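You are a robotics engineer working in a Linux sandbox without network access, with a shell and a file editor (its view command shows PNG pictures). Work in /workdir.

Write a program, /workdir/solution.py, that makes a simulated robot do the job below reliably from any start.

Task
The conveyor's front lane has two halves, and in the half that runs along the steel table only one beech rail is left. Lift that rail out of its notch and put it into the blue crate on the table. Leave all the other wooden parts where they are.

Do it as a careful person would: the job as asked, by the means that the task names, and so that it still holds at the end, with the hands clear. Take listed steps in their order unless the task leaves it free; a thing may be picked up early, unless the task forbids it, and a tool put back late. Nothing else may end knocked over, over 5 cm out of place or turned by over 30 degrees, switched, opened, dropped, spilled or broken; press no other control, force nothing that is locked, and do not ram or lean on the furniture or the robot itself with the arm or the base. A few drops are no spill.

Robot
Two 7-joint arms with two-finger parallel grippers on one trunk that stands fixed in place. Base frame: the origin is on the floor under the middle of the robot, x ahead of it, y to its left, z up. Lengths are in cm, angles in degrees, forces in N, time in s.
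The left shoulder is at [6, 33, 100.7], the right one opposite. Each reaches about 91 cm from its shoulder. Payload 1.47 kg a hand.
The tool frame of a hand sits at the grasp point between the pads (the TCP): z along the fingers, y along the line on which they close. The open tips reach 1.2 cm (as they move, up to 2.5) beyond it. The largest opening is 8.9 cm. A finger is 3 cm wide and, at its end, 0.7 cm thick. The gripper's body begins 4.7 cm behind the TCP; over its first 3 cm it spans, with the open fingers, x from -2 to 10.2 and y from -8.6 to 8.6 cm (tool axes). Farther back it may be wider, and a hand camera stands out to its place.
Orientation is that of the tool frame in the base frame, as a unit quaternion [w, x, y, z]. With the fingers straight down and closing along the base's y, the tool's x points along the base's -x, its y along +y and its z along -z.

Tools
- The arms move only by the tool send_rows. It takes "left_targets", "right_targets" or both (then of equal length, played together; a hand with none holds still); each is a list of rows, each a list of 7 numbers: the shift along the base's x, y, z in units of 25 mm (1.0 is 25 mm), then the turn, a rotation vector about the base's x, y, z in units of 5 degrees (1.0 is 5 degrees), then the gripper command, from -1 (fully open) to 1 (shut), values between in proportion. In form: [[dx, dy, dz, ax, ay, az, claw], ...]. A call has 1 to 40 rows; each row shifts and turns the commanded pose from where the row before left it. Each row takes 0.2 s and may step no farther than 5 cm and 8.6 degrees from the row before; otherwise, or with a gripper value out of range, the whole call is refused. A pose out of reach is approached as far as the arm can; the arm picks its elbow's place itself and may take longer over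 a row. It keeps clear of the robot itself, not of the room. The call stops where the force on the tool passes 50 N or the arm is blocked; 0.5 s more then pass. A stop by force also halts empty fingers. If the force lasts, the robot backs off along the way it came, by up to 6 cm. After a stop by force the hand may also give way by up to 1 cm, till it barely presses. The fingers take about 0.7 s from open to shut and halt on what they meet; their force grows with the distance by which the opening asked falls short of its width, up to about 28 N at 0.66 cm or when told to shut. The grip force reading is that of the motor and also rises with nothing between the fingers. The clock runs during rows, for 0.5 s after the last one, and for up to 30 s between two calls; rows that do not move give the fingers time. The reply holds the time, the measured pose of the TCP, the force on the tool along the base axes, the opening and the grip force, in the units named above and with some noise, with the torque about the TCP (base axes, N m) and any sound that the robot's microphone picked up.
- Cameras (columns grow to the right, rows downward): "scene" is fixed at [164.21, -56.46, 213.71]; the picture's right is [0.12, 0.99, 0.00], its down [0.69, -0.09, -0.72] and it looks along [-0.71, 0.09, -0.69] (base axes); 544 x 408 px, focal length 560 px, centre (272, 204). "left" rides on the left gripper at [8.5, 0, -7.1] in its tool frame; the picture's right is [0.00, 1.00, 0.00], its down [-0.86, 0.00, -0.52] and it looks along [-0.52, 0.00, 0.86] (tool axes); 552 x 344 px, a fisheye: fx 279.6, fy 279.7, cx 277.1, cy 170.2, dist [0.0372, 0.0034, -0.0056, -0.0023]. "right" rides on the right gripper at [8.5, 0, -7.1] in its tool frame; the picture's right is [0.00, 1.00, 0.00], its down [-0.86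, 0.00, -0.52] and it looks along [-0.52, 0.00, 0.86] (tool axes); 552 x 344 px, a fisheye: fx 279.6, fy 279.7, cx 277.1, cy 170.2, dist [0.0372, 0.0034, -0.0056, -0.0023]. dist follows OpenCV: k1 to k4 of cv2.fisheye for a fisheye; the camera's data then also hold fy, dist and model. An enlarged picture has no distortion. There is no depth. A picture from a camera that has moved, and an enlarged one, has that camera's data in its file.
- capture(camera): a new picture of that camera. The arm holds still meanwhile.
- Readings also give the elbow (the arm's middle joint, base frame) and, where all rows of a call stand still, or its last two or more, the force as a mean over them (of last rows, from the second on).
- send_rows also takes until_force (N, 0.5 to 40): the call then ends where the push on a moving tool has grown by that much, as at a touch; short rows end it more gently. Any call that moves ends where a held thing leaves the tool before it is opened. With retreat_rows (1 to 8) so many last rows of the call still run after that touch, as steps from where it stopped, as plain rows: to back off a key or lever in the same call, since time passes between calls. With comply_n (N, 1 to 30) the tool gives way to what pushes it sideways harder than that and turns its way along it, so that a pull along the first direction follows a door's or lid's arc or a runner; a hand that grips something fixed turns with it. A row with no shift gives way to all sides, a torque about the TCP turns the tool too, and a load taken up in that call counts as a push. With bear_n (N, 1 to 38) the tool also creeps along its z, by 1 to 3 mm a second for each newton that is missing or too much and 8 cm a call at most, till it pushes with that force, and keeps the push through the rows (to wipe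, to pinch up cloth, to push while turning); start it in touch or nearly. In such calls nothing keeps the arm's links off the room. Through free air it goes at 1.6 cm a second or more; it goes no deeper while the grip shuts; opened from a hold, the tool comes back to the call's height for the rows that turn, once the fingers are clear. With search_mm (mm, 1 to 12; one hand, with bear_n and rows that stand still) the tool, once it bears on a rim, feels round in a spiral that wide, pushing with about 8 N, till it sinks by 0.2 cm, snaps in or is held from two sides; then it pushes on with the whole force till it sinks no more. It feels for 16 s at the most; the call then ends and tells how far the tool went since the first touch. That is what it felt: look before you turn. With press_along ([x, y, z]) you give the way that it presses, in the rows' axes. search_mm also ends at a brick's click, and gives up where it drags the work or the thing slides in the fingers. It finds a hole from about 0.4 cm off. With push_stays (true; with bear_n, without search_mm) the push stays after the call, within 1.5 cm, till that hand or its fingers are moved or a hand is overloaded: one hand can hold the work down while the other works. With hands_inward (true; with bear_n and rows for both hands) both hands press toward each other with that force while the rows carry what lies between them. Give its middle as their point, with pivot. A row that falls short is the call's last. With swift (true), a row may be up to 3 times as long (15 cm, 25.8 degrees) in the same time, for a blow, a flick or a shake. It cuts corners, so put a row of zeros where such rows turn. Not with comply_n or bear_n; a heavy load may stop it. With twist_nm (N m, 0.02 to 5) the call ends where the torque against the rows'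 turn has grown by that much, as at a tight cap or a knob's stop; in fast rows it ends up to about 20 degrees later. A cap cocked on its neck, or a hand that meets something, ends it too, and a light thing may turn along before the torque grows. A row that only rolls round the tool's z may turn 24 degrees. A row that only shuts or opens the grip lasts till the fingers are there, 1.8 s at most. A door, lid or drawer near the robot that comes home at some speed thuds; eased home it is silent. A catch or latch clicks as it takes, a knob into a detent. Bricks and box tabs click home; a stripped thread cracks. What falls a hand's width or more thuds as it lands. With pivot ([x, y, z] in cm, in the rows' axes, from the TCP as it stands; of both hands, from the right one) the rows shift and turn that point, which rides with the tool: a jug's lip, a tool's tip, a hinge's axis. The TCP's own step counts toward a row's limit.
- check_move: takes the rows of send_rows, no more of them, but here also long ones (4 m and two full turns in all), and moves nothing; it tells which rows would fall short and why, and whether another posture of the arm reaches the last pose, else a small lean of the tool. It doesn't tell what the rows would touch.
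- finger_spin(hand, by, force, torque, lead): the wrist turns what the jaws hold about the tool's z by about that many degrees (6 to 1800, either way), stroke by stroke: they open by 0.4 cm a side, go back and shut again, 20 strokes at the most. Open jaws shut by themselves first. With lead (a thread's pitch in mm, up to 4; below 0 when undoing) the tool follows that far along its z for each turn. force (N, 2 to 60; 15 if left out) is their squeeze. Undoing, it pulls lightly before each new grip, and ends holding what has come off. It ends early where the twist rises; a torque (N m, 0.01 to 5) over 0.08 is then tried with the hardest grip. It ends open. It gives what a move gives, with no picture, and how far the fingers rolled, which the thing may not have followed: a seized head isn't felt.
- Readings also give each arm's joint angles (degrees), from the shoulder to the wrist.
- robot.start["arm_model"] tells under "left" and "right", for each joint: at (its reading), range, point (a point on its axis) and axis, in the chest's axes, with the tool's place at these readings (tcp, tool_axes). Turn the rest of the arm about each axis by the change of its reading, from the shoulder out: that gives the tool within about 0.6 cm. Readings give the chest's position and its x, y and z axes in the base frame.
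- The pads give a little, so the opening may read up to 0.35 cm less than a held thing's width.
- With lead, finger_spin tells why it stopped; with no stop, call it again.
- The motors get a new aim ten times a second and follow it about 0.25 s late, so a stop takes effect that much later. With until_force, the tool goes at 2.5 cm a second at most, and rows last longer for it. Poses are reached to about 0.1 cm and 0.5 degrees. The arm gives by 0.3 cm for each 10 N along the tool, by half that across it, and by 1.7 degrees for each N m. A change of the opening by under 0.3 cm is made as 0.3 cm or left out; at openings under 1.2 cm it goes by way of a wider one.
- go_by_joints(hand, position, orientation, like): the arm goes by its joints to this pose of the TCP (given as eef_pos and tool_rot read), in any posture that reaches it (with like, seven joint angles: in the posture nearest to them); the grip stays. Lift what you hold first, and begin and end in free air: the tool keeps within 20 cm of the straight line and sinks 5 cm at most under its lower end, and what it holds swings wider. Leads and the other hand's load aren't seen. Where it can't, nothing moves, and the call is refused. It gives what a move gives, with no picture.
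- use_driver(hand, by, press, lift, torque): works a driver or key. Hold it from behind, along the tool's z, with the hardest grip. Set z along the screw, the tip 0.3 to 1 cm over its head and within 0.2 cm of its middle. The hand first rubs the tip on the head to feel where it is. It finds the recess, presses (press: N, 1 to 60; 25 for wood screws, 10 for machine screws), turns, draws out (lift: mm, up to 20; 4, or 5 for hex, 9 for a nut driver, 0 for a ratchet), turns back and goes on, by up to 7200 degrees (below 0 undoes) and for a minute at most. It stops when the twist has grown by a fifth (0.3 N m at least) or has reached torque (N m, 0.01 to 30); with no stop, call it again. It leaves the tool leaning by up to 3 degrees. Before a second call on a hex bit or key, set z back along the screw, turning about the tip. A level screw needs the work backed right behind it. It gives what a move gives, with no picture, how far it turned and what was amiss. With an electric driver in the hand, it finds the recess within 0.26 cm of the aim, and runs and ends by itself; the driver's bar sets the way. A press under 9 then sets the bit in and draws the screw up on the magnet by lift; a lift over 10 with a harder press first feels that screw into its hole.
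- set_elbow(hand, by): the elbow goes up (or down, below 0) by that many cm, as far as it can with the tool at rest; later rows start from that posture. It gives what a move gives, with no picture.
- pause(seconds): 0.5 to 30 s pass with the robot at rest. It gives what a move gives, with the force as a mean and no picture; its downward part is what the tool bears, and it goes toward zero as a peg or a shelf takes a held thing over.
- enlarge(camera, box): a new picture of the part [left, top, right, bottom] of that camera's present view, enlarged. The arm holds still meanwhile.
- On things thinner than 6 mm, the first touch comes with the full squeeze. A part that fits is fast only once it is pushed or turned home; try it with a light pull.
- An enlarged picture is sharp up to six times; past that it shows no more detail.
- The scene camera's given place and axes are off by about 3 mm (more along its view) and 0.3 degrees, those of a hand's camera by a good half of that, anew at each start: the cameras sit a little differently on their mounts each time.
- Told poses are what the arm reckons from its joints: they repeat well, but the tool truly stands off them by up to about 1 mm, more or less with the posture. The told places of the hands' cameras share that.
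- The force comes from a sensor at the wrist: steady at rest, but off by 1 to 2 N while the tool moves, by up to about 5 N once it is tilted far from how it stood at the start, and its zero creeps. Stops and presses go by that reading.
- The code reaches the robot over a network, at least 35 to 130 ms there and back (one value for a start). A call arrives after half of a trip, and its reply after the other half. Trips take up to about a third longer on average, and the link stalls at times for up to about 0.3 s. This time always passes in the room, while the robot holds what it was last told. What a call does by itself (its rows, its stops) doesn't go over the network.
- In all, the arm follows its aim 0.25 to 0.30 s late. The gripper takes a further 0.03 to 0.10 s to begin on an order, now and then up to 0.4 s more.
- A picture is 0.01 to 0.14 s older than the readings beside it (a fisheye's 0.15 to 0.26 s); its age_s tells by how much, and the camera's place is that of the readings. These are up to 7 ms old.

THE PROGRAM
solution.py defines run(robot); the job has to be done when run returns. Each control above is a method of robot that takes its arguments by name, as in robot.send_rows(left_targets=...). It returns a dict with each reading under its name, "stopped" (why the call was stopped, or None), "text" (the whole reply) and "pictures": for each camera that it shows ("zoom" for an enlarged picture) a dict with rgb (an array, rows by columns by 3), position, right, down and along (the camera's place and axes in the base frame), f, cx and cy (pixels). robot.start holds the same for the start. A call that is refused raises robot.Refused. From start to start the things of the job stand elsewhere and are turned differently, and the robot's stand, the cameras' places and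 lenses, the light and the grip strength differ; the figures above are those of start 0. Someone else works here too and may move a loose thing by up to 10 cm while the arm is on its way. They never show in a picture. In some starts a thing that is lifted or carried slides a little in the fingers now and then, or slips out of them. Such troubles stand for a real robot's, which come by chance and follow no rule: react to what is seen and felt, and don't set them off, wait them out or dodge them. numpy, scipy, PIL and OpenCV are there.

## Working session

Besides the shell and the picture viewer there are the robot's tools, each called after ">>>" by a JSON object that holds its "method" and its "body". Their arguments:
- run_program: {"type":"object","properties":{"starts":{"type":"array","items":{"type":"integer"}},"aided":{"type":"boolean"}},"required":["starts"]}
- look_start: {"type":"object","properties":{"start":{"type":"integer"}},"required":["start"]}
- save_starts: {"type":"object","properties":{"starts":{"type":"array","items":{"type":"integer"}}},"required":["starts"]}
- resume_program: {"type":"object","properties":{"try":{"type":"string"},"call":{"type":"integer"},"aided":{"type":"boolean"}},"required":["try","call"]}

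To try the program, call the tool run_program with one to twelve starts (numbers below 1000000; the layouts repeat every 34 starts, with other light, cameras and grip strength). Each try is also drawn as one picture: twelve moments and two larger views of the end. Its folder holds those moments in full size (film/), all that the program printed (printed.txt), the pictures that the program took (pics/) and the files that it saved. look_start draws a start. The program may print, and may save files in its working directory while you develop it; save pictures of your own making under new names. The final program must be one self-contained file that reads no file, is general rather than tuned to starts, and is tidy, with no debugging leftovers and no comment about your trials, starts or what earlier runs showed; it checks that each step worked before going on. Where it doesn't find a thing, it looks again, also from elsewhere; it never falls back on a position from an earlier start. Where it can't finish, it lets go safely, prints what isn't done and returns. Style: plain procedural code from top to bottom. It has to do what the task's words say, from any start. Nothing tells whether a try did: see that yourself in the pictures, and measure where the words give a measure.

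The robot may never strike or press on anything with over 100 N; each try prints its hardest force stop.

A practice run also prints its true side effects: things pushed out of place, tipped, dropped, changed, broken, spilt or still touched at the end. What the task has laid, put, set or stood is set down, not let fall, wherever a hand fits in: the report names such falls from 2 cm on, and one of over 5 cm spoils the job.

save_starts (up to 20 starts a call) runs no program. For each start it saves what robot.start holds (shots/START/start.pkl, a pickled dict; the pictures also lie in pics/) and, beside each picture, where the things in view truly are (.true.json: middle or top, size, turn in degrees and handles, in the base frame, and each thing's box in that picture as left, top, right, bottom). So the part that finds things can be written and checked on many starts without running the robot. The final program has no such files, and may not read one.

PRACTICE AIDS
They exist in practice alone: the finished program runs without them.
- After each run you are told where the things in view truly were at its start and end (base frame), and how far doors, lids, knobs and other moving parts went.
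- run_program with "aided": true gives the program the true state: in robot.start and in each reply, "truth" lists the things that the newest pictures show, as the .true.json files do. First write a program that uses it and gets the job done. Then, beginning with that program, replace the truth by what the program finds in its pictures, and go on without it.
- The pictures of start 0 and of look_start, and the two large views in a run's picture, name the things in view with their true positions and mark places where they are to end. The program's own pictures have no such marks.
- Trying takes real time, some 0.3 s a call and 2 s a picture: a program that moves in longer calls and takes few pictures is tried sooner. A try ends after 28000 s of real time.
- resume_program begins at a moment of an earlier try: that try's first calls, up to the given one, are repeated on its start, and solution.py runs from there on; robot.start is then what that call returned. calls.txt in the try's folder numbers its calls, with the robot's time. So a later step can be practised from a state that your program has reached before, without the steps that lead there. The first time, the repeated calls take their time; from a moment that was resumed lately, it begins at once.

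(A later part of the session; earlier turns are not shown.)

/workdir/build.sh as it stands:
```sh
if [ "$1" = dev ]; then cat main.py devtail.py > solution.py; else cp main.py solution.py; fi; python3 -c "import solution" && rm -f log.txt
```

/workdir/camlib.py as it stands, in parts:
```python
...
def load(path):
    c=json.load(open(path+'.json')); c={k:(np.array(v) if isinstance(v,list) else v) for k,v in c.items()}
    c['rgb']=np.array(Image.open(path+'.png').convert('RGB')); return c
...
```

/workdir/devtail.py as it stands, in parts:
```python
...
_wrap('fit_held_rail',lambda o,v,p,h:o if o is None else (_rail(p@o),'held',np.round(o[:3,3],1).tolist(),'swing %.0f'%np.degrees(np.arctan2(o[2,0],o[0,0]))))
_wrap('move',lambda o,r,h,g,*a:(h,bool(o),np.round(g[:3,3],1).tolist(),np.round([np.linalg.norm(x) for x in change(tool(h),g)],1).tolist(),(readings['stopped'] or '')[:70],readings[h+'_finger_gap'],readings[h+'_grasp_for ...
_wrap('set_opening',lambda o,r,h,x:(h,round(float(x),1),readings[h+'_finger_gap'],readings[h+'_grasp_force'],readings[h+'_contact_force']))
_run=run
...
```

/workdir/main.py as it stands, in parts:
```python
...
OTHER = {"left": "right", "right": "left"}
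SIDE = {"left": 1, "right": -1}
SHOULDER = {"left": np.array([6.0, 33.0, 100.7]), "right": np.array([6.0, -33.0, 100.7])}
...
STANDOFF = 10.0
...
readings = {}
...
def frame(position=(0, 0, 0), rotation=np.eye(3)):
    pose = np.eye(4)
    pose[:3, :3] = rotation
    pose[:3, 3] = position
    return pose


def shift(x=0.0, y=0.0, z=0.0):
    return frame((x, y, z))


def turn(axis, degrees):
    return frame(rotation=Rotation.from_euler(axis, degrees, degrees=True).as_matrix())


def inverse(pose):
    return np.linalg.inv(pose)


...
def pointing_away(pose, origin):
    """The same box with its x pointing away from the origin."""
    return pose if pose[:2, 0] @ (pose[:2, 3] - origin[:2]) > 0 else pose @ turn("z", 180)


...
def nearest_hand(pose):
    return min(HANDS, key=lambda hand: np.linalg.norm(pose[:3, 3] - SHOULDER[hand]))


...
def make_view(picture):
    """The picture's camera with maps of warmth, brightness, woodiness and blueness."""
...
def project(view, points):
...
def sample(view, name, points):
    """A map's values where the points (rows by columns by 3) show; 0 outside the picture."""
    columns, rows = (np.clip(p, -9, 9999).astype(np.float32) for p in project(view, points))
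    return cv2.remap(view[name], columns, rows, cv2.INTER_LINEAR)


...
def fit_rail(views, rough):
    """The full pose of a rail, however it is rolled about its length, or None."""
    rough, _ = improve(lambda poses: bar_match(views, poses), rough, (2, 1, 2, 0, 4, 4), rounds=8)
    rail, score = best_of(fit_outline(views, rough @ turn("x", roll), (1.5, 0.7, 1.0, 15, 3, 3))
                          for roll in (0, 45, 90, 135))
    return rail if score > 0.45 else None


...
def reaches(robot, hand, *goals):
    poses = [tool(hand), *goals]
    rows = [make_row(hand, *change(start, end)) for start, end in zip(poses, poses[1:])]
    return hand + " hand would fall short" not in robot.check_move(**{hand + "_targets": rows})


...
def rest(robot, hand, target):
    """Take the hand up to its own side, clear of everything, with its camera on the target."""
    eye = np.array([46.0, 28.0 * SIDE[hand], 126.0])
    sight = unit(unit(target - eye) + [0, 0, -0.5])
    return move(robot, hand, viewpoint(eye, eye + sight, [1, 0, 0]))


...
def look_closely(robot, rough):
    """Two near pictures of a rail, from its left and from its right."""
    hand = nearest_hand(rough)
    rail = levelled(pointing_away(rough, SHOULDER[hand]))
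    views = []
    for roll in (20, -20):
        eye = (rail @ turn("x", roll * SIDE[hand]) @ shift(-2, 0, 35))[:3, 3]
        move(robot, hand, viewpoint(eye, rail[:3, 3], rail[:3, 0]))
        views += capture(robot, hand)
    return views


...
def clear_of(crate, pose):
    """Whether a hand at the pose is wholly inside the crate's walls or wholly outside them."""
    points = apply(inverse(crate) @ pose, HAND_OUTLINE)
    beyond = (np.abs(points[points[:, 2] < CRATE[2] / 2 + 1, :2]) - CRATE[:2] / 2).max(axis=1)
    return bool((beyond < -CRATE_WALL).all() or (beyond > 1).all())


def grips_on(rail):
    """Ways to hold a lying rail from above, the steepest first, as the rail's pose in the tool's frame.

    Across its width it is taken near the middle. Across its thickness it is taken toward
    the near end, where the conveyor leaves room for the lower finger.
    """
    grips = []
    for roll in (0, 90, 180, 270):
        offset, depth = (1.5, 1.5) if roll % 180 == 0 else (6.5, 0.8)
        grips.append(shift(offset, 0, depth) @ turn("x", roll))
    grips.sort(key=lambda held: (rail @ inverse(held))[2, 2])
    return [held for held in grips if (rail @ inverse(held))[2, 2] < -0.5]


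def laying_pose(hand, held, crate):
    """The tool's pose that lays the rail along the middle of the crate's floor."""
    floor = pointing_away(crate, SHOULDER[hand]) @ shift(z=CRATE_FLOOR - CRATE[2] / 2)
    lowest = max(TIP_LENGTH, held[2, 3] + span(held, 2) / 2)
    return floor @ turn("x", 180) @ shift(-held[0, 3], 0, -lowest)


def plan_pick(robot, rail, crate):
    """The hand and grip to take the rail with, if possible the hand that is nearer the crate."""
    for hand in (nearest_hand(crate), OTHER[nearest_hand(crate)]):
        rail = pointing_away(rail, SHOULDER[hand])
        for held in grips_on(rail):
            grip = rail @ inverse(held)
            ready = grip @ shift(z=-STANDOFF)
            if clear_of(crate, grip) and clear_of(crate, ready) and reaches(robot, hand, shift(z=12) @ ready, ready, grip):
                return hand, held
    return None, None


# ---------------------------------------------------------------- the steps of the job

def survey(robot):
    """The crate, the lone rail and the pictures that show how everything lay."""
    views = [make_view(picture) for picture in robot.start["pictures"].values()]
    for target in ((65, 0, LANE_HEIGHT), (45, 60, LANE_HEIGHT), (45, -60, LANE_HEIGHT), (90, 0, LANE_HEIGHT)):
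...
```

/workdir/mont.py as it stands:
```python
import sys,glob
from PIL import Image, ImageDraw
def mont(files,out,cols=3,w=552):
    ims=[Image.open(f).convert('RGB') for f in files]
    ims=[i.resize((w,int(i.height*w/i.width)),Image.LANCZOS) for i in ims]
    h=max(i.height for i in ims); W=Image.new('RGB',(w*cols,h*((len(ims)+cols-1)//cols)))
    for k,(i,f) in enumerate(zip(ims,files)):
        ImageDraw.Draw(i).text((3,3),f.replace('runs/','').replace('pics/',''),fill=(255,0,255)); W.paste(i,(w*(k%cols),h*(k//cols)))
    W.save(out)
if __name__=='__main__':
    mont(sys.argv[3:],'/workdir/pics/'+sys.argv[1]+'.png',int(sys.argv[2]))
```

View /workdir/runs/010_start1/film.png

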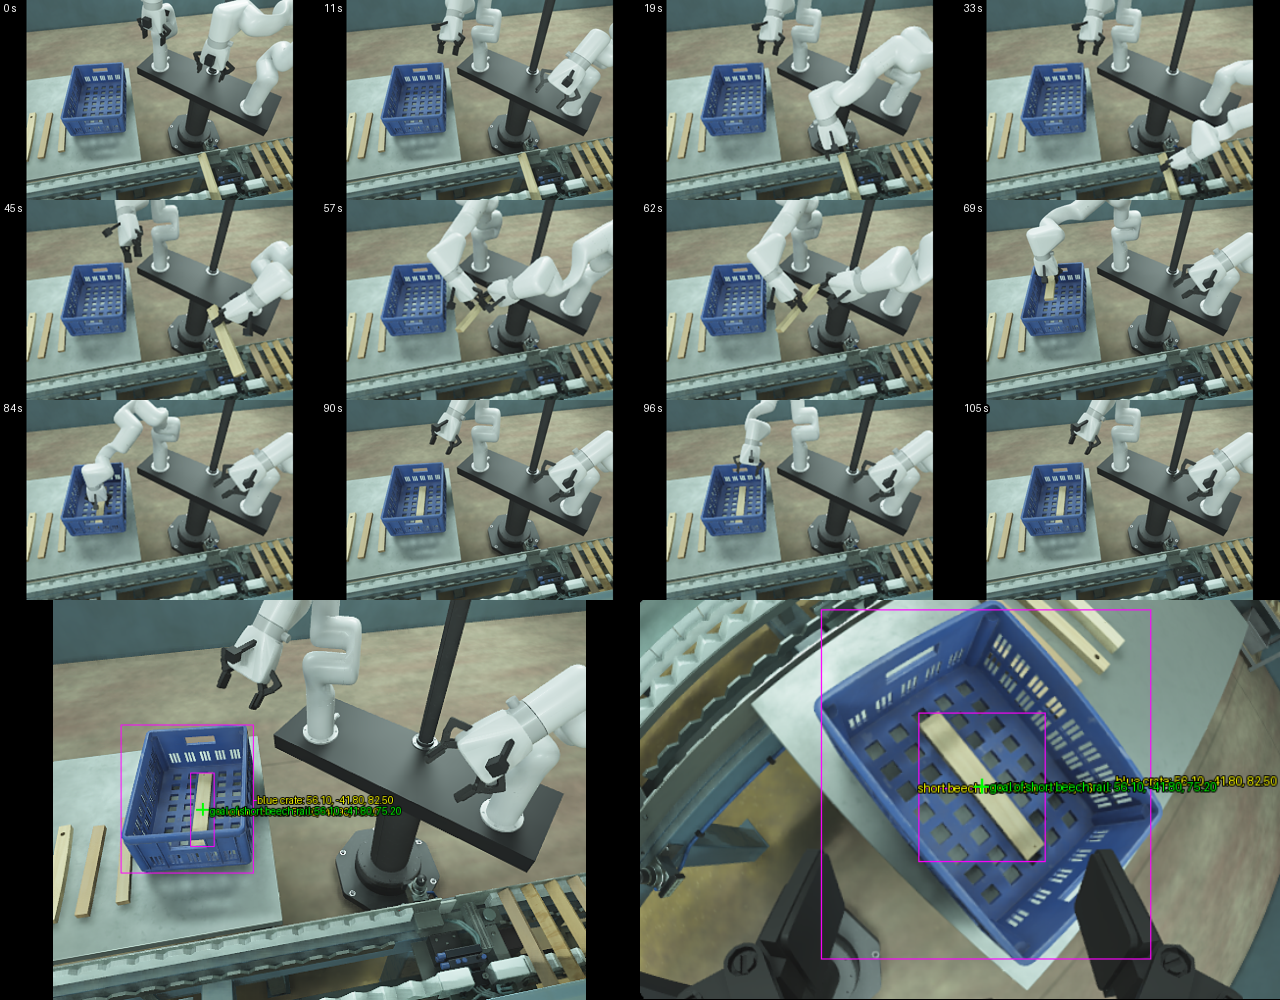

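```bash
cd /workdir && python3 - <<'E'
s=open('main.py').read()
s=s.replace('''    eye = np.array([46.0, 28.0 * SIDE[hand], 126.0])''','''    eye = np.array([54.0, 28.0 * SIDE[hand], 124.0])''')
s=s.replace('''    """Two near pictures of a rail, from its left and from its right."""''','''    """Two near pictures of a rail from different sides."""''')
s=s.replace('''    for roll in (20, -20):
        eye = (rail @ turn("x", roll * SIDE[hand]) @ shift(-2, 0, 35))[:3, 3]''','''    for roll in (10, -25):
        eye = (rail @ turn("x", roll * SIDE[hand]) @ shift(5, 0, 35))[:3, 3]''')
a=s.index('def grips_on'); b=s.index('def laying_pose')
s=s[:a]+'''def grips_on(rail):
    """Ways to hold a lying rail from above, each as the rail's pose in the tool's frame.

    Across its width it is taken near the middle. Across its thickness it is taken toward
    the near end, where the conveyor leaves room for the lower finger.
    """
    grips = [shift(1.5, 0, 1.5) @ turn("x", roll) for roll in (0, 180)]
    grips += [shift(6.5, 0, 0.8) @ turn("x", roll) for roll in (90, 270)]
    return [held for held in grips if (rail @ inverse(held))[2, 2] < -0.5]


'''+s[b:]
a=s.index('def plan_pick'); b=s.index('# ---------------------------------------------------------------- the steps')
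s=s[:a]+'''def plan_pick(robot, rail, crate):
    """The hand and grip to take the rail with.

    The hand nearer the crate is tried first, at the rail's middle. The other hand has
    to pass the rail on, so it leaves the middle free if it can.
    """
    for hand, order in ((nearest_hand(crate), 1), (OTHER[nearest_hand(crate)], -1)):
        rail = pointing_away(rail, SHOULDER[hand])
        for held in grips_on(rail)[::order]:
            grip = rail @ inverse(held)
            ready = grip @ shift(z=-STANDOFF)
            if clear_of(crate, grip) and clear_of(crate, ready) and reaches(robot, hand, shift(z=12) @ ready, ready, grip):
                return hand, held
    return None, None


'''+s[b:]
s=s.replace("(1.5, 0.7, 1.0, 15, 3, 3)","(1.5, 0.7, 1.0, 6, 3, 3)")
open('main.py','w').write(s)
d=open('devtail.py').read()
d=d.replace(".astype(int).tolist()))\n",".astype(int).tolist(),'elb',np.round(readings[h+'_elbow']).astype(int).tolist()))\n")
open('devtail.py','w').write(d)
E
sh build.sh dev
cat > sm.py <<'E'
import sys,re,glob
for d in sorted(glob.glob(f'runs/{sys.argv[1]}_start*'),key=lambda x:int(x.split('start')[1])):
    L=open(d+'/log.txt').read().split('\n'); out=[]; sc=[]
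    elb=min(int(m.group(1)) for l in L for m in [re.search(r"'elb', \[-?\d+, -?\d+, (-?\d+)\]",l)] if m)
    for l in L:
        l=re.sub(r' cpu.*','',l).replace('0.0','0').replace(', ',' ')
        if 'score' in l:
            if '[' in l: out.append('pre '+l.split('score ')[1])
            else: sc.append(float(l.split()[1]))
        elif l.startswith(('find_','fit_')): out.append(l.replace('find_','').replace('fit_','').replace('_rail','')+(' s%.2f'%max(sc) if sc else '')); sc=[]
        elif 'False' in l and not ('stopped in row' in l and ' 7' in l.split(']')[0][-6:] and 'force on' in l): out.append(l[:170])
        elif '!!' in l: out.append(l)
    print(d,'elbow',elb,' | '.join(out).replace('(','').replace(')',''))
E
```

```text
(no output)
```

>>> {"method": "run_program", "body": {"starts": [0,20,12,26,18,13,24,33,4,8,7,15], "aided": true}}

```text
start 0: the program ran to its end; ended at 90 s after 40 calls; force stops 0; side effects: none; picture: runs/011_start0/film.png
truly, at the start (base frame, cm): short beech rail middle [64.5, -18.8, 72.8], turned 0.0 degrees; good crate top [22.6, -70.2, 75.2], turned 177.0 degrees
truly, at the end (base frame, cm): short beech rail middle [22.8, -70.8, 76.1], turned -3.0 degrees; good crate top [22.6, -70.2, 75.2], turned 177.0 degrees
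truly, parts that move: pressure knob turns from 0 (shut) to 1440 (open) degrees: 1440 at the start, 1440 to 1440 on the way, 1440 at the end
Done: the rail lies in the crate.

start 20: the program ran to its end; ended at 89 s after 40 calls; force stops 0; side effects: none; picture: runs/011_start20/film.png
truly, at the start (base frame, cm): short beech rail middle [69.5, -18.8, 72.8], turned 0.0 degrees; good crate top [37.6, -65.3, 75.2], turned 178.0 degrees
truly, at the end (base frame, cm): short beech rail middle [38.0, -65.3, 76.1], turned -2.0 degrees; good crate top [37.6, -65.3, 75.2], turned 178.0 degrees
truly, parts that move: pressure knob turns from 0 (shut) to 1440 (open) degrees: 1440 at the start, 1440 to 1440 on the way, 1440 at the end; walking beam slides from 0 (shut) to 67 (open) mm: 0 at the start, 0 to 0 on the way, 0 at the end
Done: the rail lies in the crate.

start 12: the program ran to its end; ended at 102 s after 51 calls; force stops 0; side effects: none; picture: runs/011_start12/film.png
truly, at the start (base frame, cm): short beech rail middle [62.4, 35.9, 72.8], turned 45.0 degrees; good crate top [70.6, -19.5, 75.2], turned -149.0 degrees; pressure knob middle [41.1, 26.0, 70.5], turned to 1440.0 degrees (shut 0.0, open 1440.0)
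truly, at the end (base frame, cm): short beech rail middle [69.2, -18.8, 76.1], turned 31.0 degrees; good crate top [70.6, -19.5, 75.2], turned -149.0 degrees; blue crate middle [70.6, -19.5, 82.5], turned -149.0 degrees
truly, parts that move: pressure knob turns from 0 (shut) to 1440 (open) degrees: 1440 at the start, 1440 to 1440 on the way, 1440 at the end; walking beam slides from 0 (shut) to 67 (open) mm: 0 at the start, 0 to 0 on the way, 0 at the end
Done: the rail lies in the crate.

start 26: the program ran to its end; ended at 102 s after 51 calls; force stops 0; side effects: none; picture: runs/011_start26/film.png
truly, at the start (base frame, cm): short beech rail middle [62.4, 35.9, 72.8], turned 45.0 degrees; good crate top [68.3, -23.9, 75.2], turned -136.0 degrees
truly, at the end (base frame, cm): short beech rail middle [68.2, -24.2, 76.1], turned 43.0 degrees; good crate top [68.3, -23.9, 75.2], turned -136.0 degrees; blue crate middle [68.3, -23.9, 82.5], turned -136.0 degrees
truly, parts that move: pressure knob turns from 0 (shut) to 1440 (open) degrees: 1440 at the start, 1440 to 1440 on the way, 1440 at the end; walking beam slides from 0 (shut) to 67 (open) mm: 0 at the start, 0 to 0 on the way, 0 at the end
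Done: the rail lies in the crate.

start 18: the program ran to its end; ended at 86 s after 45 calls; force stops 0; side effects: none; picture: runs/011_start18/film.png
truly, at the start (base frame, cm): short beech rail middle [62.4, 28.9, 72.8], turned 45.0 degrees; good crate top [59.2, -37.5, 75.2], turned -147.0 degrees; pressure knob middle [41.1, 19.0, 70.5], turned to 1440.0 degrees (shut 0.0, open 1440.0)
truly, at the end (base frame, cm): short beech rail middle [59.3, -38.7, 76.1], turned 34.0 degrees; good crate top [59.2, -37.5, 75.2], turned -147.0 degrees; blue crate middle [59.2, -37.5, 82.5], turned -147.0 degrees
truly, parts that move: pressure knob turns from 0 (shut) to 1440 (open) degrees: 1440 at the start, 1440 to 1440 on the way, 1440 at the end
Done: the rail lies in the crate.

start 13: the program ran to its end; ended at 102 s after 51 calls; force stops 0; side effects: none; picture: runs/011_start13/film.png
truly, at the start (base frame, cm): short beech rail middle [62.4, 35.9, 72.8], turned 45.0 degrees; good crate top [57.6, -34.2, 75.2], turned 45.0 degrees
truly, at the end (base frame, cm): short beech rail middle [58.5, -34.3, 76.1], turned 45.0 degrees; good crate top [57.6, -34.2, 75.2], turned 45.0 degrees; blue crate middle [57.6, -34.2, 82.5], turned 45.0 degrees
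truly, parts that move: pressure knob turns from 0 (shut) to 1440 (open) degrees: 1440 at the start, 1440 to 1440 on the way, 1440 at the end
Done: the rail lies in the crate.

start 24: the program ran to its end; ended at 100 s after 51 calls; force stops 0; side effects: none; picture: runs/011_start24/film.png
truly, at the start (base frame, cm): short beech rail middle [58.9, 32.4, 72.8], turned 45.0 degrees; good crate top [50.6, -43.0, 75.2], turned 48.0 degrees
truly, at the end (base frame, cm): short beech rail middle [50.4, -43.0, 76.1], turned 48.0 degrees; good crate top [50.6, -43.0, 75.2], turned 48.0 degrees; blue crate middle [50.6, -43.0, 82.5], turned 48.0 degrees
truly, parts that move: pressure knob turns from 0 (shut) to 1440 (open) degrees: 1440 at the start, 1440 to 1440 on the way, 1440 at the end
Done: the rail lies in the crate.

start 33: the program ran to its end; ended at 90 s after 50 calls; force stops 0; side effects: none; picture: runs/011_start33/film.png
truly, at the start (base frame, cm): short beech rail middle [69.5, 35.9, 72.8], turned 45.0 degrees; good crate top [69.3, -26.8, 75.2], turned -126.0 degrees
truly, at the end (base frame, cm): short beech rail middle [69.1, -27.3, 76.1], turned 53.0 degrees; good crate top [69.3, -26.8, 75.2], turned -126.0 degrees; blue crate middle [69.3, -26.8, 82.5], turned -126.0 degrees; pressure knob middle [48.2, 26.0, 70.5], turned to 1440.0 degrees (shut 0.0, open 1440.0)
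truly, parts that move: pressure knob turns from 0 (shut) to 1440 (open) degrees: 1440 at the start, 1440 to 1440 on the way, 1440 at the end
Done: the rail lies in the crate.

start 4: the program ran to its end; ended at 106 s after 51 calls; force stops 0; side effects: none; picture: runs/011_start4/film.png
truly, at the start (base frame, cm): short beech rail middle [69.5, 35.9, 72.8], turned 45.0 degrees; good crate top [59.6, -38.8, 75.2], turned 64.0 degrees
truly, at the end (base frame, cm): short beech rail middle [59.3, -39.8, 76.1], turned 65.0 degrees; good crate top [59.6, -38.8, 75.2], turned 64.0 degrees; blue crate middle [59.6, -38.8, 82.5], turned 64.0 degrees
truly, parts that move: pressure knob turns from 0 (shut) to 1440 (open) degrees: 1440 at the start, 1440 to 1440 on the way, 1440 at the end
Done: the rail lies in the crate.

start 8: the program ran to its end; ended at 101 s after 51 calls; force stops 0; side effects: none; picture: runs/011_start8/film.png
truly, at the start (base frame, cm): short beech rail middle [62.4, 28.9, 72.8], turned 45.0 degrees; good crate top [70.6, -28.5, 75.2], turned -113.0 degrees
truly, at the end (base frame, cm): short beech rail middle [70.7, -28.9, 76.1], turned 67.0 degrees; good crate top [70.6, -28.5, 75.2], turned -113.0 degrees; blue crate middle [70.6, -28.5, 82.5], turned -113.0 degrees
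truly, parts that move: pressure knob turns from 0 (shut) to 1440 (open) degrees: 1440 at the start, 1440 to 1440 on the way, 1440 at the end; walking beam slides from 0 (shut) to 67 (open) mm: 0 at the start, 0 to 0 on the way, 0 at the end
Done: the rail lies in the crate.

start 7: the program ran to its end; ended at 107 s after 56 calls; force stops 0; side effects: none; picture: runs/011_start7/film.png
truly, at the start (base frame, cm): short beech rail middle [65.9, 39.5, 72.8], turned 45.0 degrees; good crate top [74.0, -19.9, 75.2], turned 52.0 degrees
truly, at the end (base frame, cm): short beech rail middle [73.9, -20.8, 76.1], turned 52.0 degrees; good crate top [74.0, -19.9, 75.2], turned 52.0 degrees; blue crate middle [74.0, -19.9, 82.5], turned 52.0 degrees
truly, parts that move: pressure knob turns from 0 (shut) to 1440 (open) degrees: 1440 at the start, 1440 to 1440 on the way, 1440 at the end; walking beam slides from 0 (shut) to 67 (open) mm: 0 at the start, 0 to 0 on the way, 0 at the end
Done: the rail lies in the crate.

start 15: the program ran to its end; ended at 151 s after 82 calls; force stops 0; side effects: none; picture: runs/011_start15/film.png
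truly, at the start (base frame, cm): short beech rail middle [69.5, 35.9, 72.8], turned 45.0 degrees; good crate top [74.3, -25.1, 75.2], turned 24.0 degrees
truly, at the end (base frame, cm): short beech rail middle [74.1, -25.1, 76.1], turned 24.0 degrees; good crate top [74.3, -25.1, 75.2], turned 24.0 degrees; blue crate middle [74.3, -25.1, 82.5], turned 24.0 degrees; pressure knob middle [48.2, 26.0, 70.5], turned to 1440.0 degrees (shut 0.0, open 1440.0)
truly, parts that move: pressure knob turns from 0 (shut) to 1440 (open) degrees: 1440 at the start, 1440 to 1440 on the way, 1440 at the end
Not done: the rail was not seen lying in the crate.
```

```bash
cd /workdir && python3 sm.py 011 | cut -c1-1100
```

```text
runs/011_start0 elbow 102 crate [0.57 0.99 0] [0 0 1.1] s0.81 | lone [-1.0 -0.2 0.2] [0 0 0] 45 | rail [-0.33 0.31 -0.16] [46.9 1.7 -0.4] 45 s0.82 | pre 0.59 [-0.34 0.56 0.1] [46.9 1.7 -0.4] 45 | crate [02 0.55 0] [0 0 0.4] s0.67 | crate [0.15 0.54 0] [0 0 0.8] s0.75 | stray [-0.12 -1.39 -0.1] [0 0 3.0] 0 | rail [-0.28 0.34 -09] [-3.6 1.6 0.2] 0 s0.74
runs/011_start4 elbow 111 crate [-0.55 -0.15 0] [0 0 0.8] s0.83 | lone [-1.7 0.42 0.2] [0 0 3.0] 45 | rail [-0.21 0.18 02] [48.3 1.3 0.6] 45 s0.78 | pre 0.68 [-0.21 0.11 08] [48.3 1.3 0.6] 45 | held [0.2 07 04] [44.8 -1.2 0.4] 45 'held' [7.0 -0 0.8] 'swing 1' s0.75 | crate [-0.96 -0.11 0] [0 0 1.5] s0.67 | crate [-0.35 -02 0] [0 0 0.7] s0.77 | stray [-1.27 -0.64 -0.1] [0 0 1.0] 0 | move 'right' False [69.0 -45.6 98.8] [2.3 4.9] '' 8.87 0 [147 -63 -127 28 -17 110 -66] 'elb' [31 -45 111] | rail [07 04 03] [-0.3 -0 0.5] 0 s0.90
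runs/011_start7 elbow 110 crate [-0.43 -0.64 0] [0 0 -0.1] s0.84 | lone [-1.7 -0.42 0.2] [0 0 3.0] 45 | rail [-09 -0.19 -08] [47.7 1.0 0.3] 45 s0.75 | pre 0.69 [-09 -0.21 -06] [47.7 1.0 0.3] 45 | held [0.25 -06 -02] [45.0 -1.1 0] 45 'held' [6.9 -0.1 0.8] 'swing 1' s0.72 | move 'right' False [74.3 -20.5 98.0] [4.9 11.4] '' 4.19 27.8 [13 61 -14 18 20 103 -33] 'elb' [34 -28 110] | move 'right' False [74.3 -20.5 98.0] [3.8 8.6] '' 4.19 27.8 [14 60 -15 21 19 101 -36] 'elb' [33 -28 111] | move 'right' False [74.3 -20.5 98.0] [2.9 6.5] '' 4.19 28.3 [13 57 -10 27 13 97 -38] 'elb' [33 -28 112] | crate [-0.47 -0.55 0] [0 0 -0.2] s0.63 | move 'right' False [74.1 -20.6 98.0] [1.6 0.1] '' 6.61 0 [12 61 -7 24 6 95 -43] 'elb' [34 -28 110] | crate [-0.33 -0.48 0] [0 0 -0.2] s0.80 | stray [1.23 -1.18 -0.1] [0 0 2.0] 0 | move 'right' False [84.2 -26.8 98.8] [7.4 17.3] '' 8.87 0 [2 61 -6 24 28 88 -52] 'elb' [34 -32 110] | rail [03 -0.12 0.12] [-0.3 0.4 -0.3] 0 s0.93
runs/011_start8 elbow 110 crate [0.21 02 0] [0 0 0] s0.72 | lone [-4.45 0.35 0.2] [0 0 3.0] 45 | rail [09 02 -09] [47.4 0 -0] 45 s0.81 | pre 0.70 [09 -06 -02] [47.4 0 -0] 45 | held [03 -04 -01] [45.2 0.2 0.2] 45 'held' [6.5 -0 0.8] 'swing -0' s0.74 | crate [0.17 0.15 0] [0 0 -0.2] s0.57 | crate [0.21 -01 0] [0 0 0] s0.71 | stray [-0.7 -0.47 -0.1] [0 0 -1.0] 0 | move 'right' False [80.6 -34.1 98.8] [6.5 15.0] '' 8.88 0.1 [164 -65 -129 21 -20 99 -59] 'elb' [34 -37 110] | rail [0.11 09 0.16] [0.1 0.2 -0.2] 0 s0.93
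runs/011_start12 elbow 116 crate [0.36 -0.62 0] [0 0 -0.6] s0.45 | lone [-4.1 0.71 0.2] [0 0 3.0] 45 | rail [03 0.12 -0.26] [48.0 0.7 0.3] 45 s0.76 | pre 0.74 [02 07 -0.21] [48.0 0.7 0.3] 45 | held [0.48 0.13 07] [45.0 -0.2 -0.2] 45 'held' [7.1 0 0.5] 'swing 1' s0.65 | crate [0.4 -1.23 0] [0 0 -0.4] s0.39 | crate [0.3 -0.68 0] [0 0 -0.3] s0.50 | stray [0.49 -0.11 -0.1] [0 0 -1.0] 0 | rail [0.41 0.28 0.18] [-5.7 0 -0.2] 0 s0.85
runs/011_start13 elbow 116 crate [-0.1 -0.72 0] [0 0 -0.1] s0.76 | lone [0.14 0.71 0.2] [0 0 3.0] 45 | rail [0.63 09 -0.1] [46.4 0.4 -0] 45 s0.83 | pre 0.74 [0.63 06 -07] [46.4 0.4 -0] 45 | held [-0.15 0.37 0.33] [44.8 -2.0 -0.2] 45 'held' [5.8 -0.1 0.7] 'swing 3' s0.62 | crate [0.38 -0.59 0] [0 0 0] s0.58 | crate [0.36 -0.17 0] [0 0 -0.1] s0.66 | stray [-0.25 -1.0 -0.1] [0 0 3.0] 0 | rail [-0.36 0.47 -09] [0.6 1.7 0.1] 0 s0.71
runs/011_start15 elbow 111 crate [-0.32 -0.23 0] [0 0 -0] s0.86 | lone [0.42 0.42 0.2] [0 0 -3.0] 45 | rail [-04 09 -03] [47.7 0.3 -0.2] 45 s0.82 | pre 0.71 [-04 05 01] [47.7 0.3 -0.2] 45 | held [-0.11 -01 0.12] [41.1 -16.2 0.8] 45 'held' [6.3 0.1 4.0] 'swing 24' s0.44 | held [-0.23 09 07] [45.0 -0.3 -0.2] 45 'held' [6.2 0 3.9] 'swing 24' s0.48 | crate [-0.46 0.1 0] [0 0 -0.4] s0.67 | crate [-0.3 -06 0] [0 0 -0.1] s0.87 | stray [-5.48 -4.13 -3.1] [0 0 -0] 0 | rail None s8.00 | crate [-0.3 -09 0] [0 0 -0.1] s0.86 | stray [-5.48 -4.13 -3.1] [0 0 -0] 0 | rail None s9.00 | crate [-0.3 -07 0] [0 0 -0.1] s0.86 | stray [-5.48 -4.13 -3.1] [0 0 -0] 0 | rail None s7.00 | crate [-0.27 -0.12 0] [0 0 -0.2] s0.85 | stray [-5.48 -4.13 -3.1] [0 0 -0] 0 | rail None s8.00
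runs/011_start18 elbow 117 crate [0.44 1.01 0] [0 0 0.6] s0.76 | lone [-0.21 0.35 0.2] [0 0 3.0] 45 | rail [0.11 -0.21 02] [47.6 1.3 0.2] 45 s0.87 | pre 0.70 [0.11 -0.21 03] [47.6 1.3 0.2] 45 | held [05 0.22 0.35] [45.1 -2.4 0.4] 45 'held' [6.5 0 0.6] 'swing 4' s0.67 |    !! heard: thud | move 'right' False [59.8 -38.3 98.0] [0.1 0.2] 'stopped in row 16 right hand: the held thing left the tool; the comm' 1.56 3.0 [40 20 -53 98 17 71 -51] 'elb' [19 -28 1 | crate [0.28 -0.3 0] [0 0 1.0] s0.67 | stray [0.57 08 -0.1] [0 0 2.0] 0 | rail [08 0.62 0.2] [-6.0 -0.2 -0.7] 0 s0.87
runs/011_start20 elbow 112 crate [04 0.29 0] [0 0 -0.1] s0.87 | lone [-3.0 -0.2 0.2] [0 0 6.0] 45 | rail [-05 0.25 -0.13] [48.0 1.2 -0.3] 45 s0.82 | pre 0.70 [-05 0.36 -01] [48.0 1.2 -0.3] 45 | crate [-0.29 0 0] [0 0 0.3] s0.72 | crate [-09 0.32 0] [0 0 0.3] s0.81 | stray [-0.12 -1.45 -0.1] [0 0 2.0] 0 | rail [-03 0.18 03] [-5.3 -0.1 -0.1] 0 s0.85
runs/011_start24 elbow 116 crate [-0.2 -03 0] [0 0 -0.4] s0.81 | lone [-1.27 0.71 0.2] [0 0 3.0] 45 | rail [07 0.22 -0.2] [48.6 1.3 0] 45 s0.77 | pre 0.70 [07 0.11 -0.1] [48.6 1.3 0] 45 | held [0.14 0.21 03] [44.9 -3.4 -0.7] 45 'held' [6.7 -0.2 1.0] 'swing 5' s0.65 | crate [04 0.15 0] [0 0 0.1] s0.65 | crate [-0.21 0.24 0] [0 0 0] s0.78 | stray [-0.69 -0.98 -0.1] [0 0 -0] 0 | rail [0.22 03 0.23] [-3.2 1.2 -0.1] 0 s0.88
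runs/011_start26 elbow 109 crate [03 0.29 0] [0 0 -0.3] s0.87 | lone [0.14 0.71 0.2] [0 0 3.0] 45 | rail [-0.11 0 -0.16] [48.0 0.8 0.2] 45 s0.78 | pre 0.72 [-0.11 -03 -0.14] [48.0 0.8 0.2] 45 | held [0.21 07 01] [45.1 -0.5 -0.5] 45 'held' [6.9 0 0.6] 'swing 1' s0.69 | crate [05 0.22 0] [0 0 0.1] s0.69 | crate [-02 0.16 0] [0 0 -0.3] s0.88 | stray [-0.64 -1.25 -0.1] [0 0 -1.0] 0 | rail [0.23 0.16 0.29] [-4.1 0.2 -0.1] 0 s0.80
runs/011_start33 elbow 110 crate [0.28 0.19 0] [0 0 -0.3] s0.91 | lone [-1.7 0.42 0.2] [0 0 3.0] 45 | rail [-08 0.18 -09] [47.4 0.8 0.1] 45 s0.83 | pre 0.73 [-08 0.11 -02] [47.4 0.8 0.1] 45 | held [-08 0.1 08] [44.3 -6.7 0.2] 45 'held' [6.6 -0.1 2.0] 'swing 10' s0.73 | crate [0.43 05 0] [0 0 -0.2] s0.72 |    !! heard: thud | move 'right' False [69.2 -27.0 81.6] [12.5 0.4] 'stopped in row 8 right hand: the held thing left the tool; the comma' 0 11.6 [26 39 -32 72 20 75 -59] 'elb' [27 -26 12 | crate [0.23 0.18 0] [0 0 -0.3] s0.91 | stray [-0.74 -0.87 -0.1] [0 0 1.0] 0 | move 'right' False [77.9 -34.7 98.8] [3.9 8.9] '' 8.89 0.1 [-3 63 -34 23 58 103 -62] 'elb' [34 -37 110] | rail [06 0.11 0.42] [3.7 1.0 0.2] 0 s0.92
```

```bash
cd /workdir && sed -i "s/.replace('0.0','0')//" sm.py && ls runs/011_start15/pics/*.png | sed 's/.*\///' | tr '\n' ' '; grep -n "move" runs/011_start24/log.txt | cut -c1-170 | head -14
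```

```text
000_left.png 000_right.png 000_scene.png 006_scene.png 007_left.png 008_right.png 011_left.png 013_left.png 020_left.png 031_right.png 032_left.png 036_right.png 037_left.png 049_scene.png 050_left.png 051_right.png 061_scene.png 062_left.png 063_right.png 066_right.png 068_right.png 072_scene.png 073_left.png 074_right.png 076_right.png 079_right.png 083_scene.png 084_left.png 085_right.png 087_right.png 090_right.png 093_scene.png 094_left.png 095_right.png 097_right.png 100_right.png 1:move ('left', True, [51.8, 24.4, 113.7], [0.1, 0.4], '', 8.88, 0.1, [30, -33, -18, 136, -3, 33, 19], 'elb', [-3, 40, 128]) cpu 0.0 t 7.2
2:move ('right', True, [51.8, -24.4, 113.7], [0.1, 0.4], '', 8.88, 0.0, [22, -32, -12, 136, 4, 34, 14], 'elb', [-4, -38, 128]) cpu 0.0 t 10.2
6:move ('left', True, [60.7, 29.1, 97.7], [0.2, 0.2], '', 8.88, 0.0, [15, 12, -1, 104, -28, 64, 72], 'elb', [17, 30, 128]) cpu 0.0 t 17.7
7:move ('left', True, [49.6, 39.1, 95.8], [0.1, 0.3], '', 8.88, 0.0, [10, -24, -20, 155, -13, 14, 54], 'elb', [-1, 36, 130]) cpu 0.0 t 20.1
16:move ('left', True, [49.0, 32.9, 92.6], [0.1, 0.3], '', 4.2, 0.1, [52, -34, -63, 154, 11, 18, 22], 'elb', [1, 47, 126]) cpu 0.0 t 24.5
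17:move ('left', True, [49.0, 32.9, 80.6], [0.0, 0.3], '', 4.2, 0.1, [86, -39, -101, 156, 14, -3, 6], 'elb', [10, 53, 123]) cpu 0.0 t 26.5
19:move ('left', True, [53.9, 28.3, 73.1], [0.1, 0.4], '', 4.2, 0.0, [116, -53, -121, 145, 16, -18, 3], 'elb', [21, 54, 116]) cpu 0.0 t 31.9
21:move ('left', True, [54.1, 28.1, 78.4], [0.4, 0.7], '', 1.8, 27.6, [110, -44, -113, 148, 18, -12, 7], 'elb', [18, 52, 120]) cpu 0.0 t 35.5
22:move ('left', True, [51.0, 25.5, 80.1], [0.1, 0.1], '', 1.8, 28.4, [106, -40, -106, 154, 20, -15, 10], 'elb', [16, 51, 122]) cpu 0.0 t 38.3
23:move ('left', True, [51.0, 25.5, 108.0], [0.1, 0.0], '', 1.8, 27.8, [42, -34, -36, 139, 9, 35, 44], 'elb', [-1, 44, 127]) cpu 0.0 t 41.3
24:move ('right', True, [53.1, -13.8, 123.8], [0.1, 0.3], '', 6.99, 0.0, [35, -25, -16, 121, 26, 37, 18], 'elb', [0, -39, 129]) cpu 0.0 t 43.3
25:move ('left', True, [51.5, 2.6, 108.6], [0.1, 0.2], '', 1.8, 28.5, [92, 0, -73, 109, 48, 64, -1], 'elb', [11, 31, 130]) cpu 0.0 t 45.9
28:move ('right', True, [58.5, -5.6, 115.2], [0.1, 0.3], '', 6.99, 0.0, [37, 13, -29, 85, 52, 80, 6], 'elb', [16, -29, 128]) cpu 0.0 t 49.5
29:move ('right', True, [58.5, 1.5, 108.1], [0.1, 0.3], '', 6.99, 0.1, [41, 17, -25, 90, 54, 68, 5], 'elb', [17, -26, 127]) cpu 0.0 t 54.5
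```

```bash
cd /workdir && python3 mont.py a 3 runs/011_start15/pics/{011_left,013_left,020_left,031_right,036_right,037_left,050_left,051_right,061_scene,062_left,063_right,066_right}.png
```

```text
(no output)
```

View /workdir/pics/a.png

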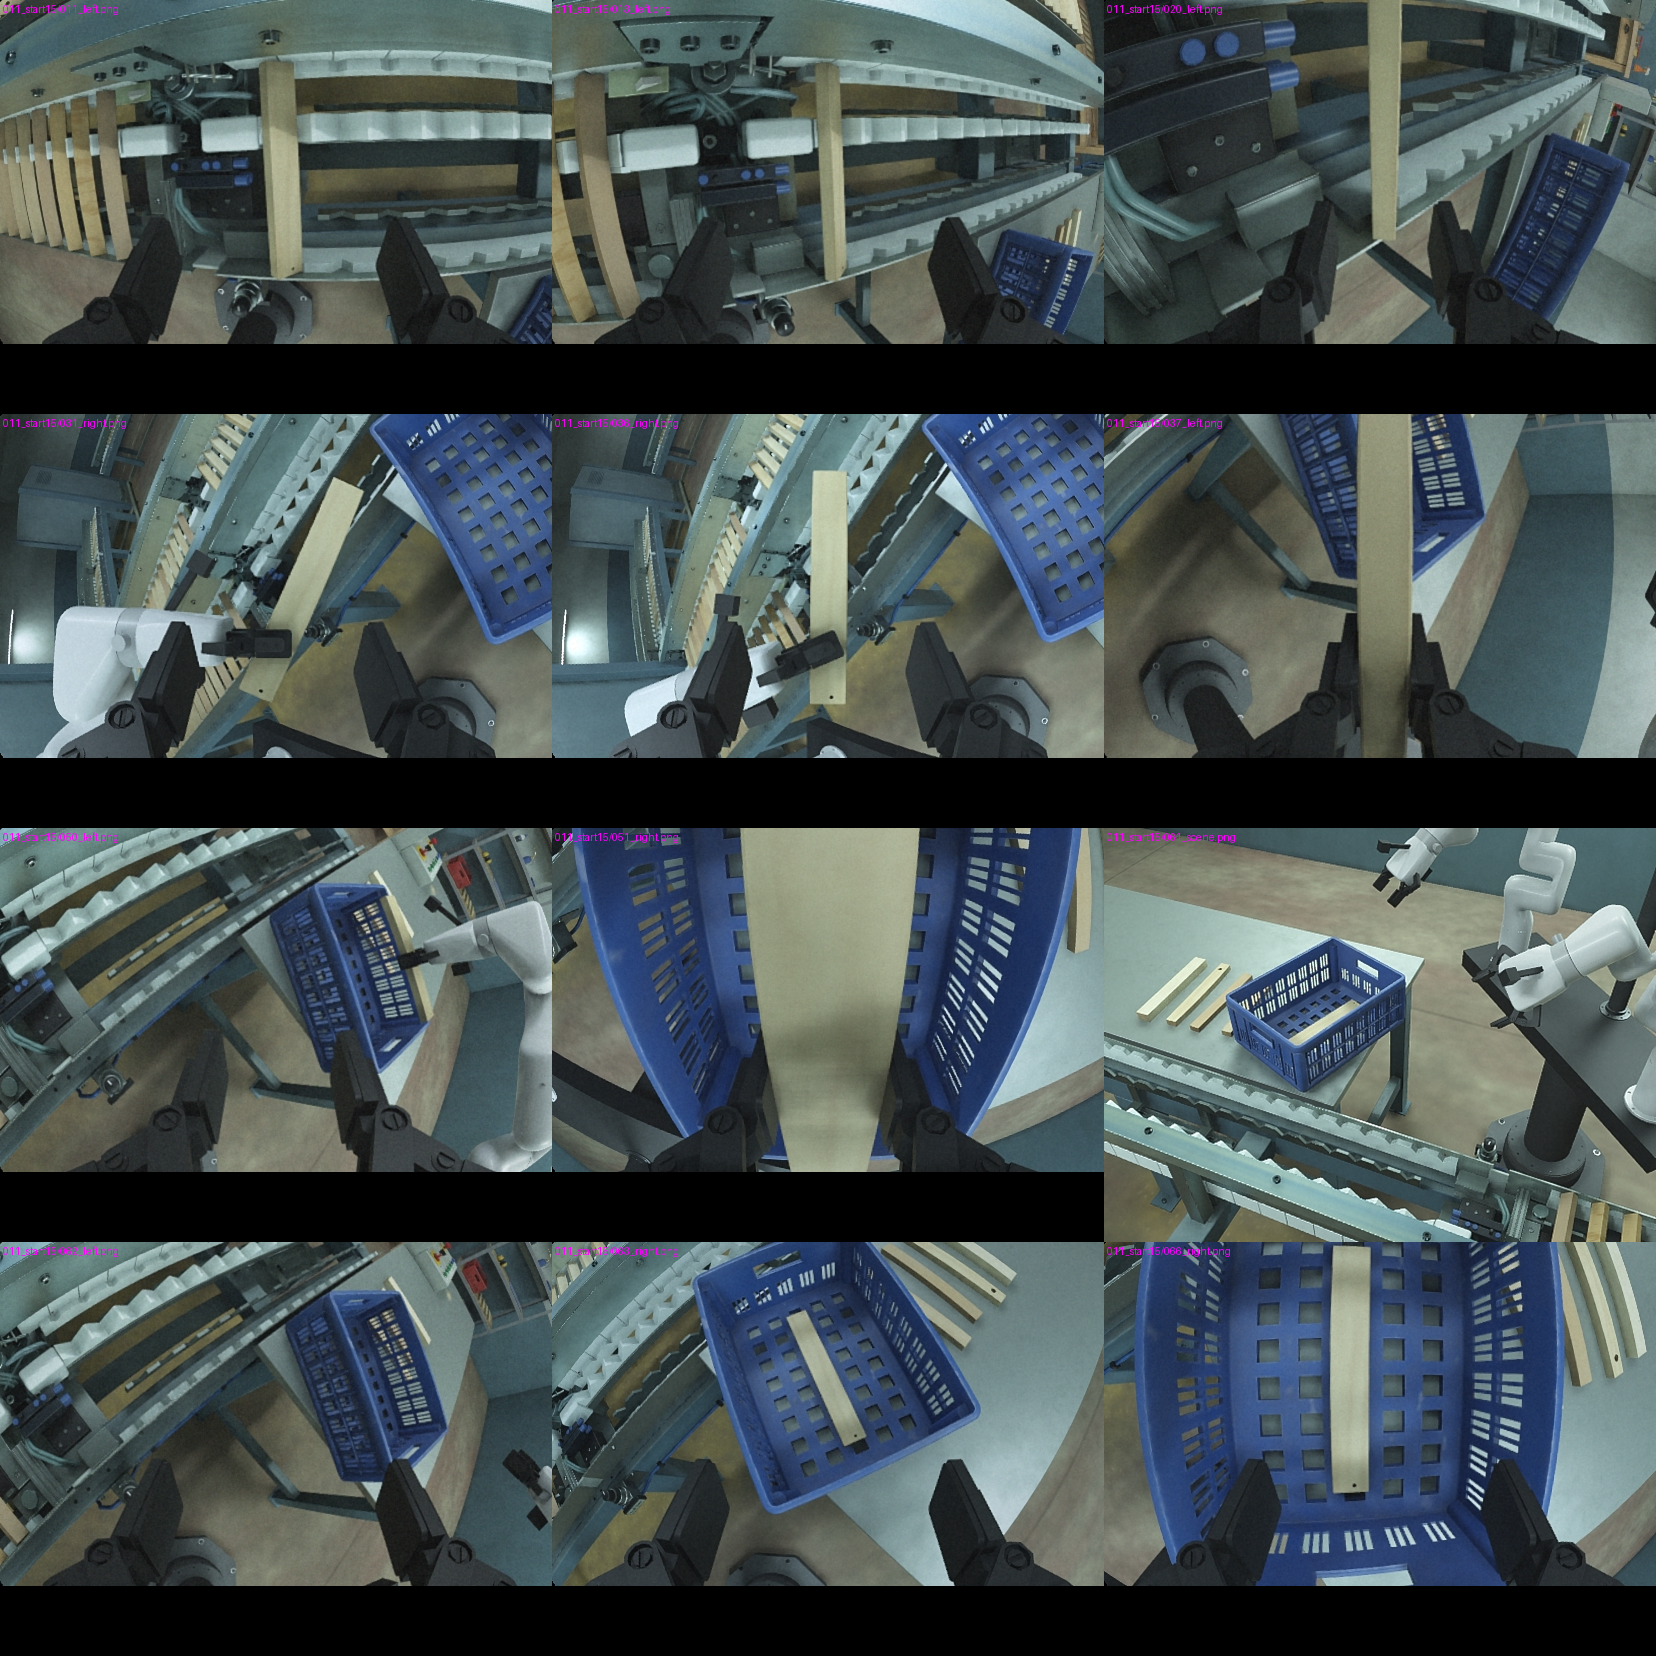

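```bash
cd /workdir && cat > t6.py <<'E'
import sys,glob,json,numpy as np,re
from camlib import load
import main as M
from main import *
def caps(d):
    C=json.load(open(d+'/captures.json')); F=[f[:-4] for f in sorted(glob.glob(d+'/pics/*.png')) if '/000_' not in f and re.search(r'_(left|right|scene)\.png$',f)]
    assert len(C)==len(F),(d,len(C),len(F))
    for c,f in zip(C,F): c['file']=f
    return C
if __name__=='__main__':
  for d in sorted(glob.glob(f'runs/{sys.argv[1]}_start*')):
    out=[]
    for c in caps(d):
        if c['camera']=='scene': continue
        p=load(c['file']); r=c['rail']; ctr=np.array(r['centre'])
        if np.linalg.norm(p['position']-ctr)>45 or np.linalg.norm(p['position']-ctr)<12: continue
        v=make_view(p); pts=ctr[None,None]
        if sample(v,'seen',pts)[0,0]<1: continue
        t=sample(v,'tones',pts)[0,0]; rgb=p['rgb'].astype(float); light=rgb.mean(2)+1; tint=(rgb[...,0]-rgb[...,2])/light
        x,y=project(v,ctr); col=p['rgb'][int(y)-1:int(y)+2,int(x)-1:int(x)+2].mean((0,1))
        out.append(f"{c['file'][-8:].split('/')[-1][:5]} w{t[0]:.0f} l{t[1]:.0f} raw{col[0]-col[2]:.0f} m{sample(v,'wood',pts)[0,0]:.1f}")
    print(d[5:],' | '.join(out[:7]))
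E
python3 t6.py 011
```

```text
011_start0 11_ri w54 l240 raw45 m1.0 | 13_ri w63 l214 raw53 m1.0 | 18_ri w54 l225 raw49 m1.0 | 47_ri w47 l214 raw46 m1.0 | 49_ri w52 l216 raw52 m1.0
011_start12 011_l w62 l208 raw70 m1.0 | 013_l w56 l214 raw65 m1.0 | 020_l w56 l198 raw68 m1.0 | 31_ri w75 l196 raw80 m1.0 | 60_ri w53 l228 raw74 m1.0 | 62_ri w51 l229 raw73 m1.0
011_start13 011_l w53 l207 raw48 m1.0 | 013_l w53 l183 raw49 m1.0 | 020_l w51 l173 raw49 m1.0 | 31_ri w49 l196 raw37 m1.0 | 46_ri w42 l162 raw31 m0.7 | 60_ri w43 l178 raw30 m1.0 | 63_ri w42 l188 raw28 m1.0
011_start15 011_l w35 l168 raw30 m1.0 | 013_l w37 l155 raw29 m1.0 | 020_l w37 l133 raw24 m1.0 | 31_ri w11 l161 raw20 m0.1 | 36_ri w12 l182 raw23 m0.2 | 66_ri w4 l175 raw19 m0.0 | 68_ri w6 l161 raw20 m0.0
011_start18 011_l w59 l224 raw56 m1.0 | 013_l w66 l228 raw64 m1.0 | 020_l w58 l202 raw57 m1.0 | 31_ri w45 l192 raw34 m1.0 | 52_ri w47 l196 raw31 m1.0 | 55_ri w45 l199 raw30 m1.0
011_start20 11_ri w63 l211 raw51 m1.0 | 13_ri w63 l202 raw50 m1.0 | 18_ri w61 l213 raw53 m1.0 | 46_ri w54 l210 raw46 m1.0 | 48_ri w52 l202 raw47 m1.0
011_start24 011_l w49 l178 raw41 m1.0 | 013_l w53 l197 raw44 m1.0 | 020_l w44 l140 raw39 m1.0 | 31_ri w47 l165 raw45 m1.0 | 45_ri w40 l153 raw38 m1.0 | 59_ri w45 l180 raw42 m1.0 | 62_ri w55 l201 raw52 m1.0
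011_start26 011_l w55 l178 raw44 m1.0 | 013_l w53 l163 raw43 m1.0 | 020_l w46 l144 raw38 m1.0 | 31_ri w54 l179 raw50 m1.0 | 59_ri w53 l192 raw46 m1.0 | 62_ri w50 l183 raw46 m1.0
011_start33 011_l w53 l180 raw40 m1.0 | 013_l w52 l181 raw40 m1.0 | 020_l w47 l151 raw38 m1.0 | 31_ri w49 l202 raw39 m1.0 | 57_ri w55 l224 raw36 m1.0 | 60_ri w53 l203 raw39 m1.0
011_start4 011_l w61 l201 raw68 m1.0 | 013_l w61 l190 raw66 m1.0 | 020_l w46 l142 raw55 m1.0 | 31_ri w50 l172 raw42 m1.0 | 61_ri w56 l204 raw47 m1.0 | 63_ri w58 l199 raw49 m1.0
011_start7 011_l w58 l208 raw49 m1.0 | 013_l w54 l183 raw48 m1.0 | 020_l w48 l162 raw44 m1.0 | 31_ri w53 l177 raw43 m1.0 | 64_ri w47 l196 raw36 m1.0 | 67_ri w47 l189 raw37 m1.0
011_start8 011_l w56 l195 raw43 m1.0 | 013_l w51 l163 raw40 m1.0 | 020_l w45 l144 raw36 m1.0 | 31_ri w50 l170 raw48 m1.0 | 46_ri w51 l180 raw49 m1.0 | 60_ri w57 l217 raw54 m1.0 | 62_ri w49 l185 raw51 m1.0
```

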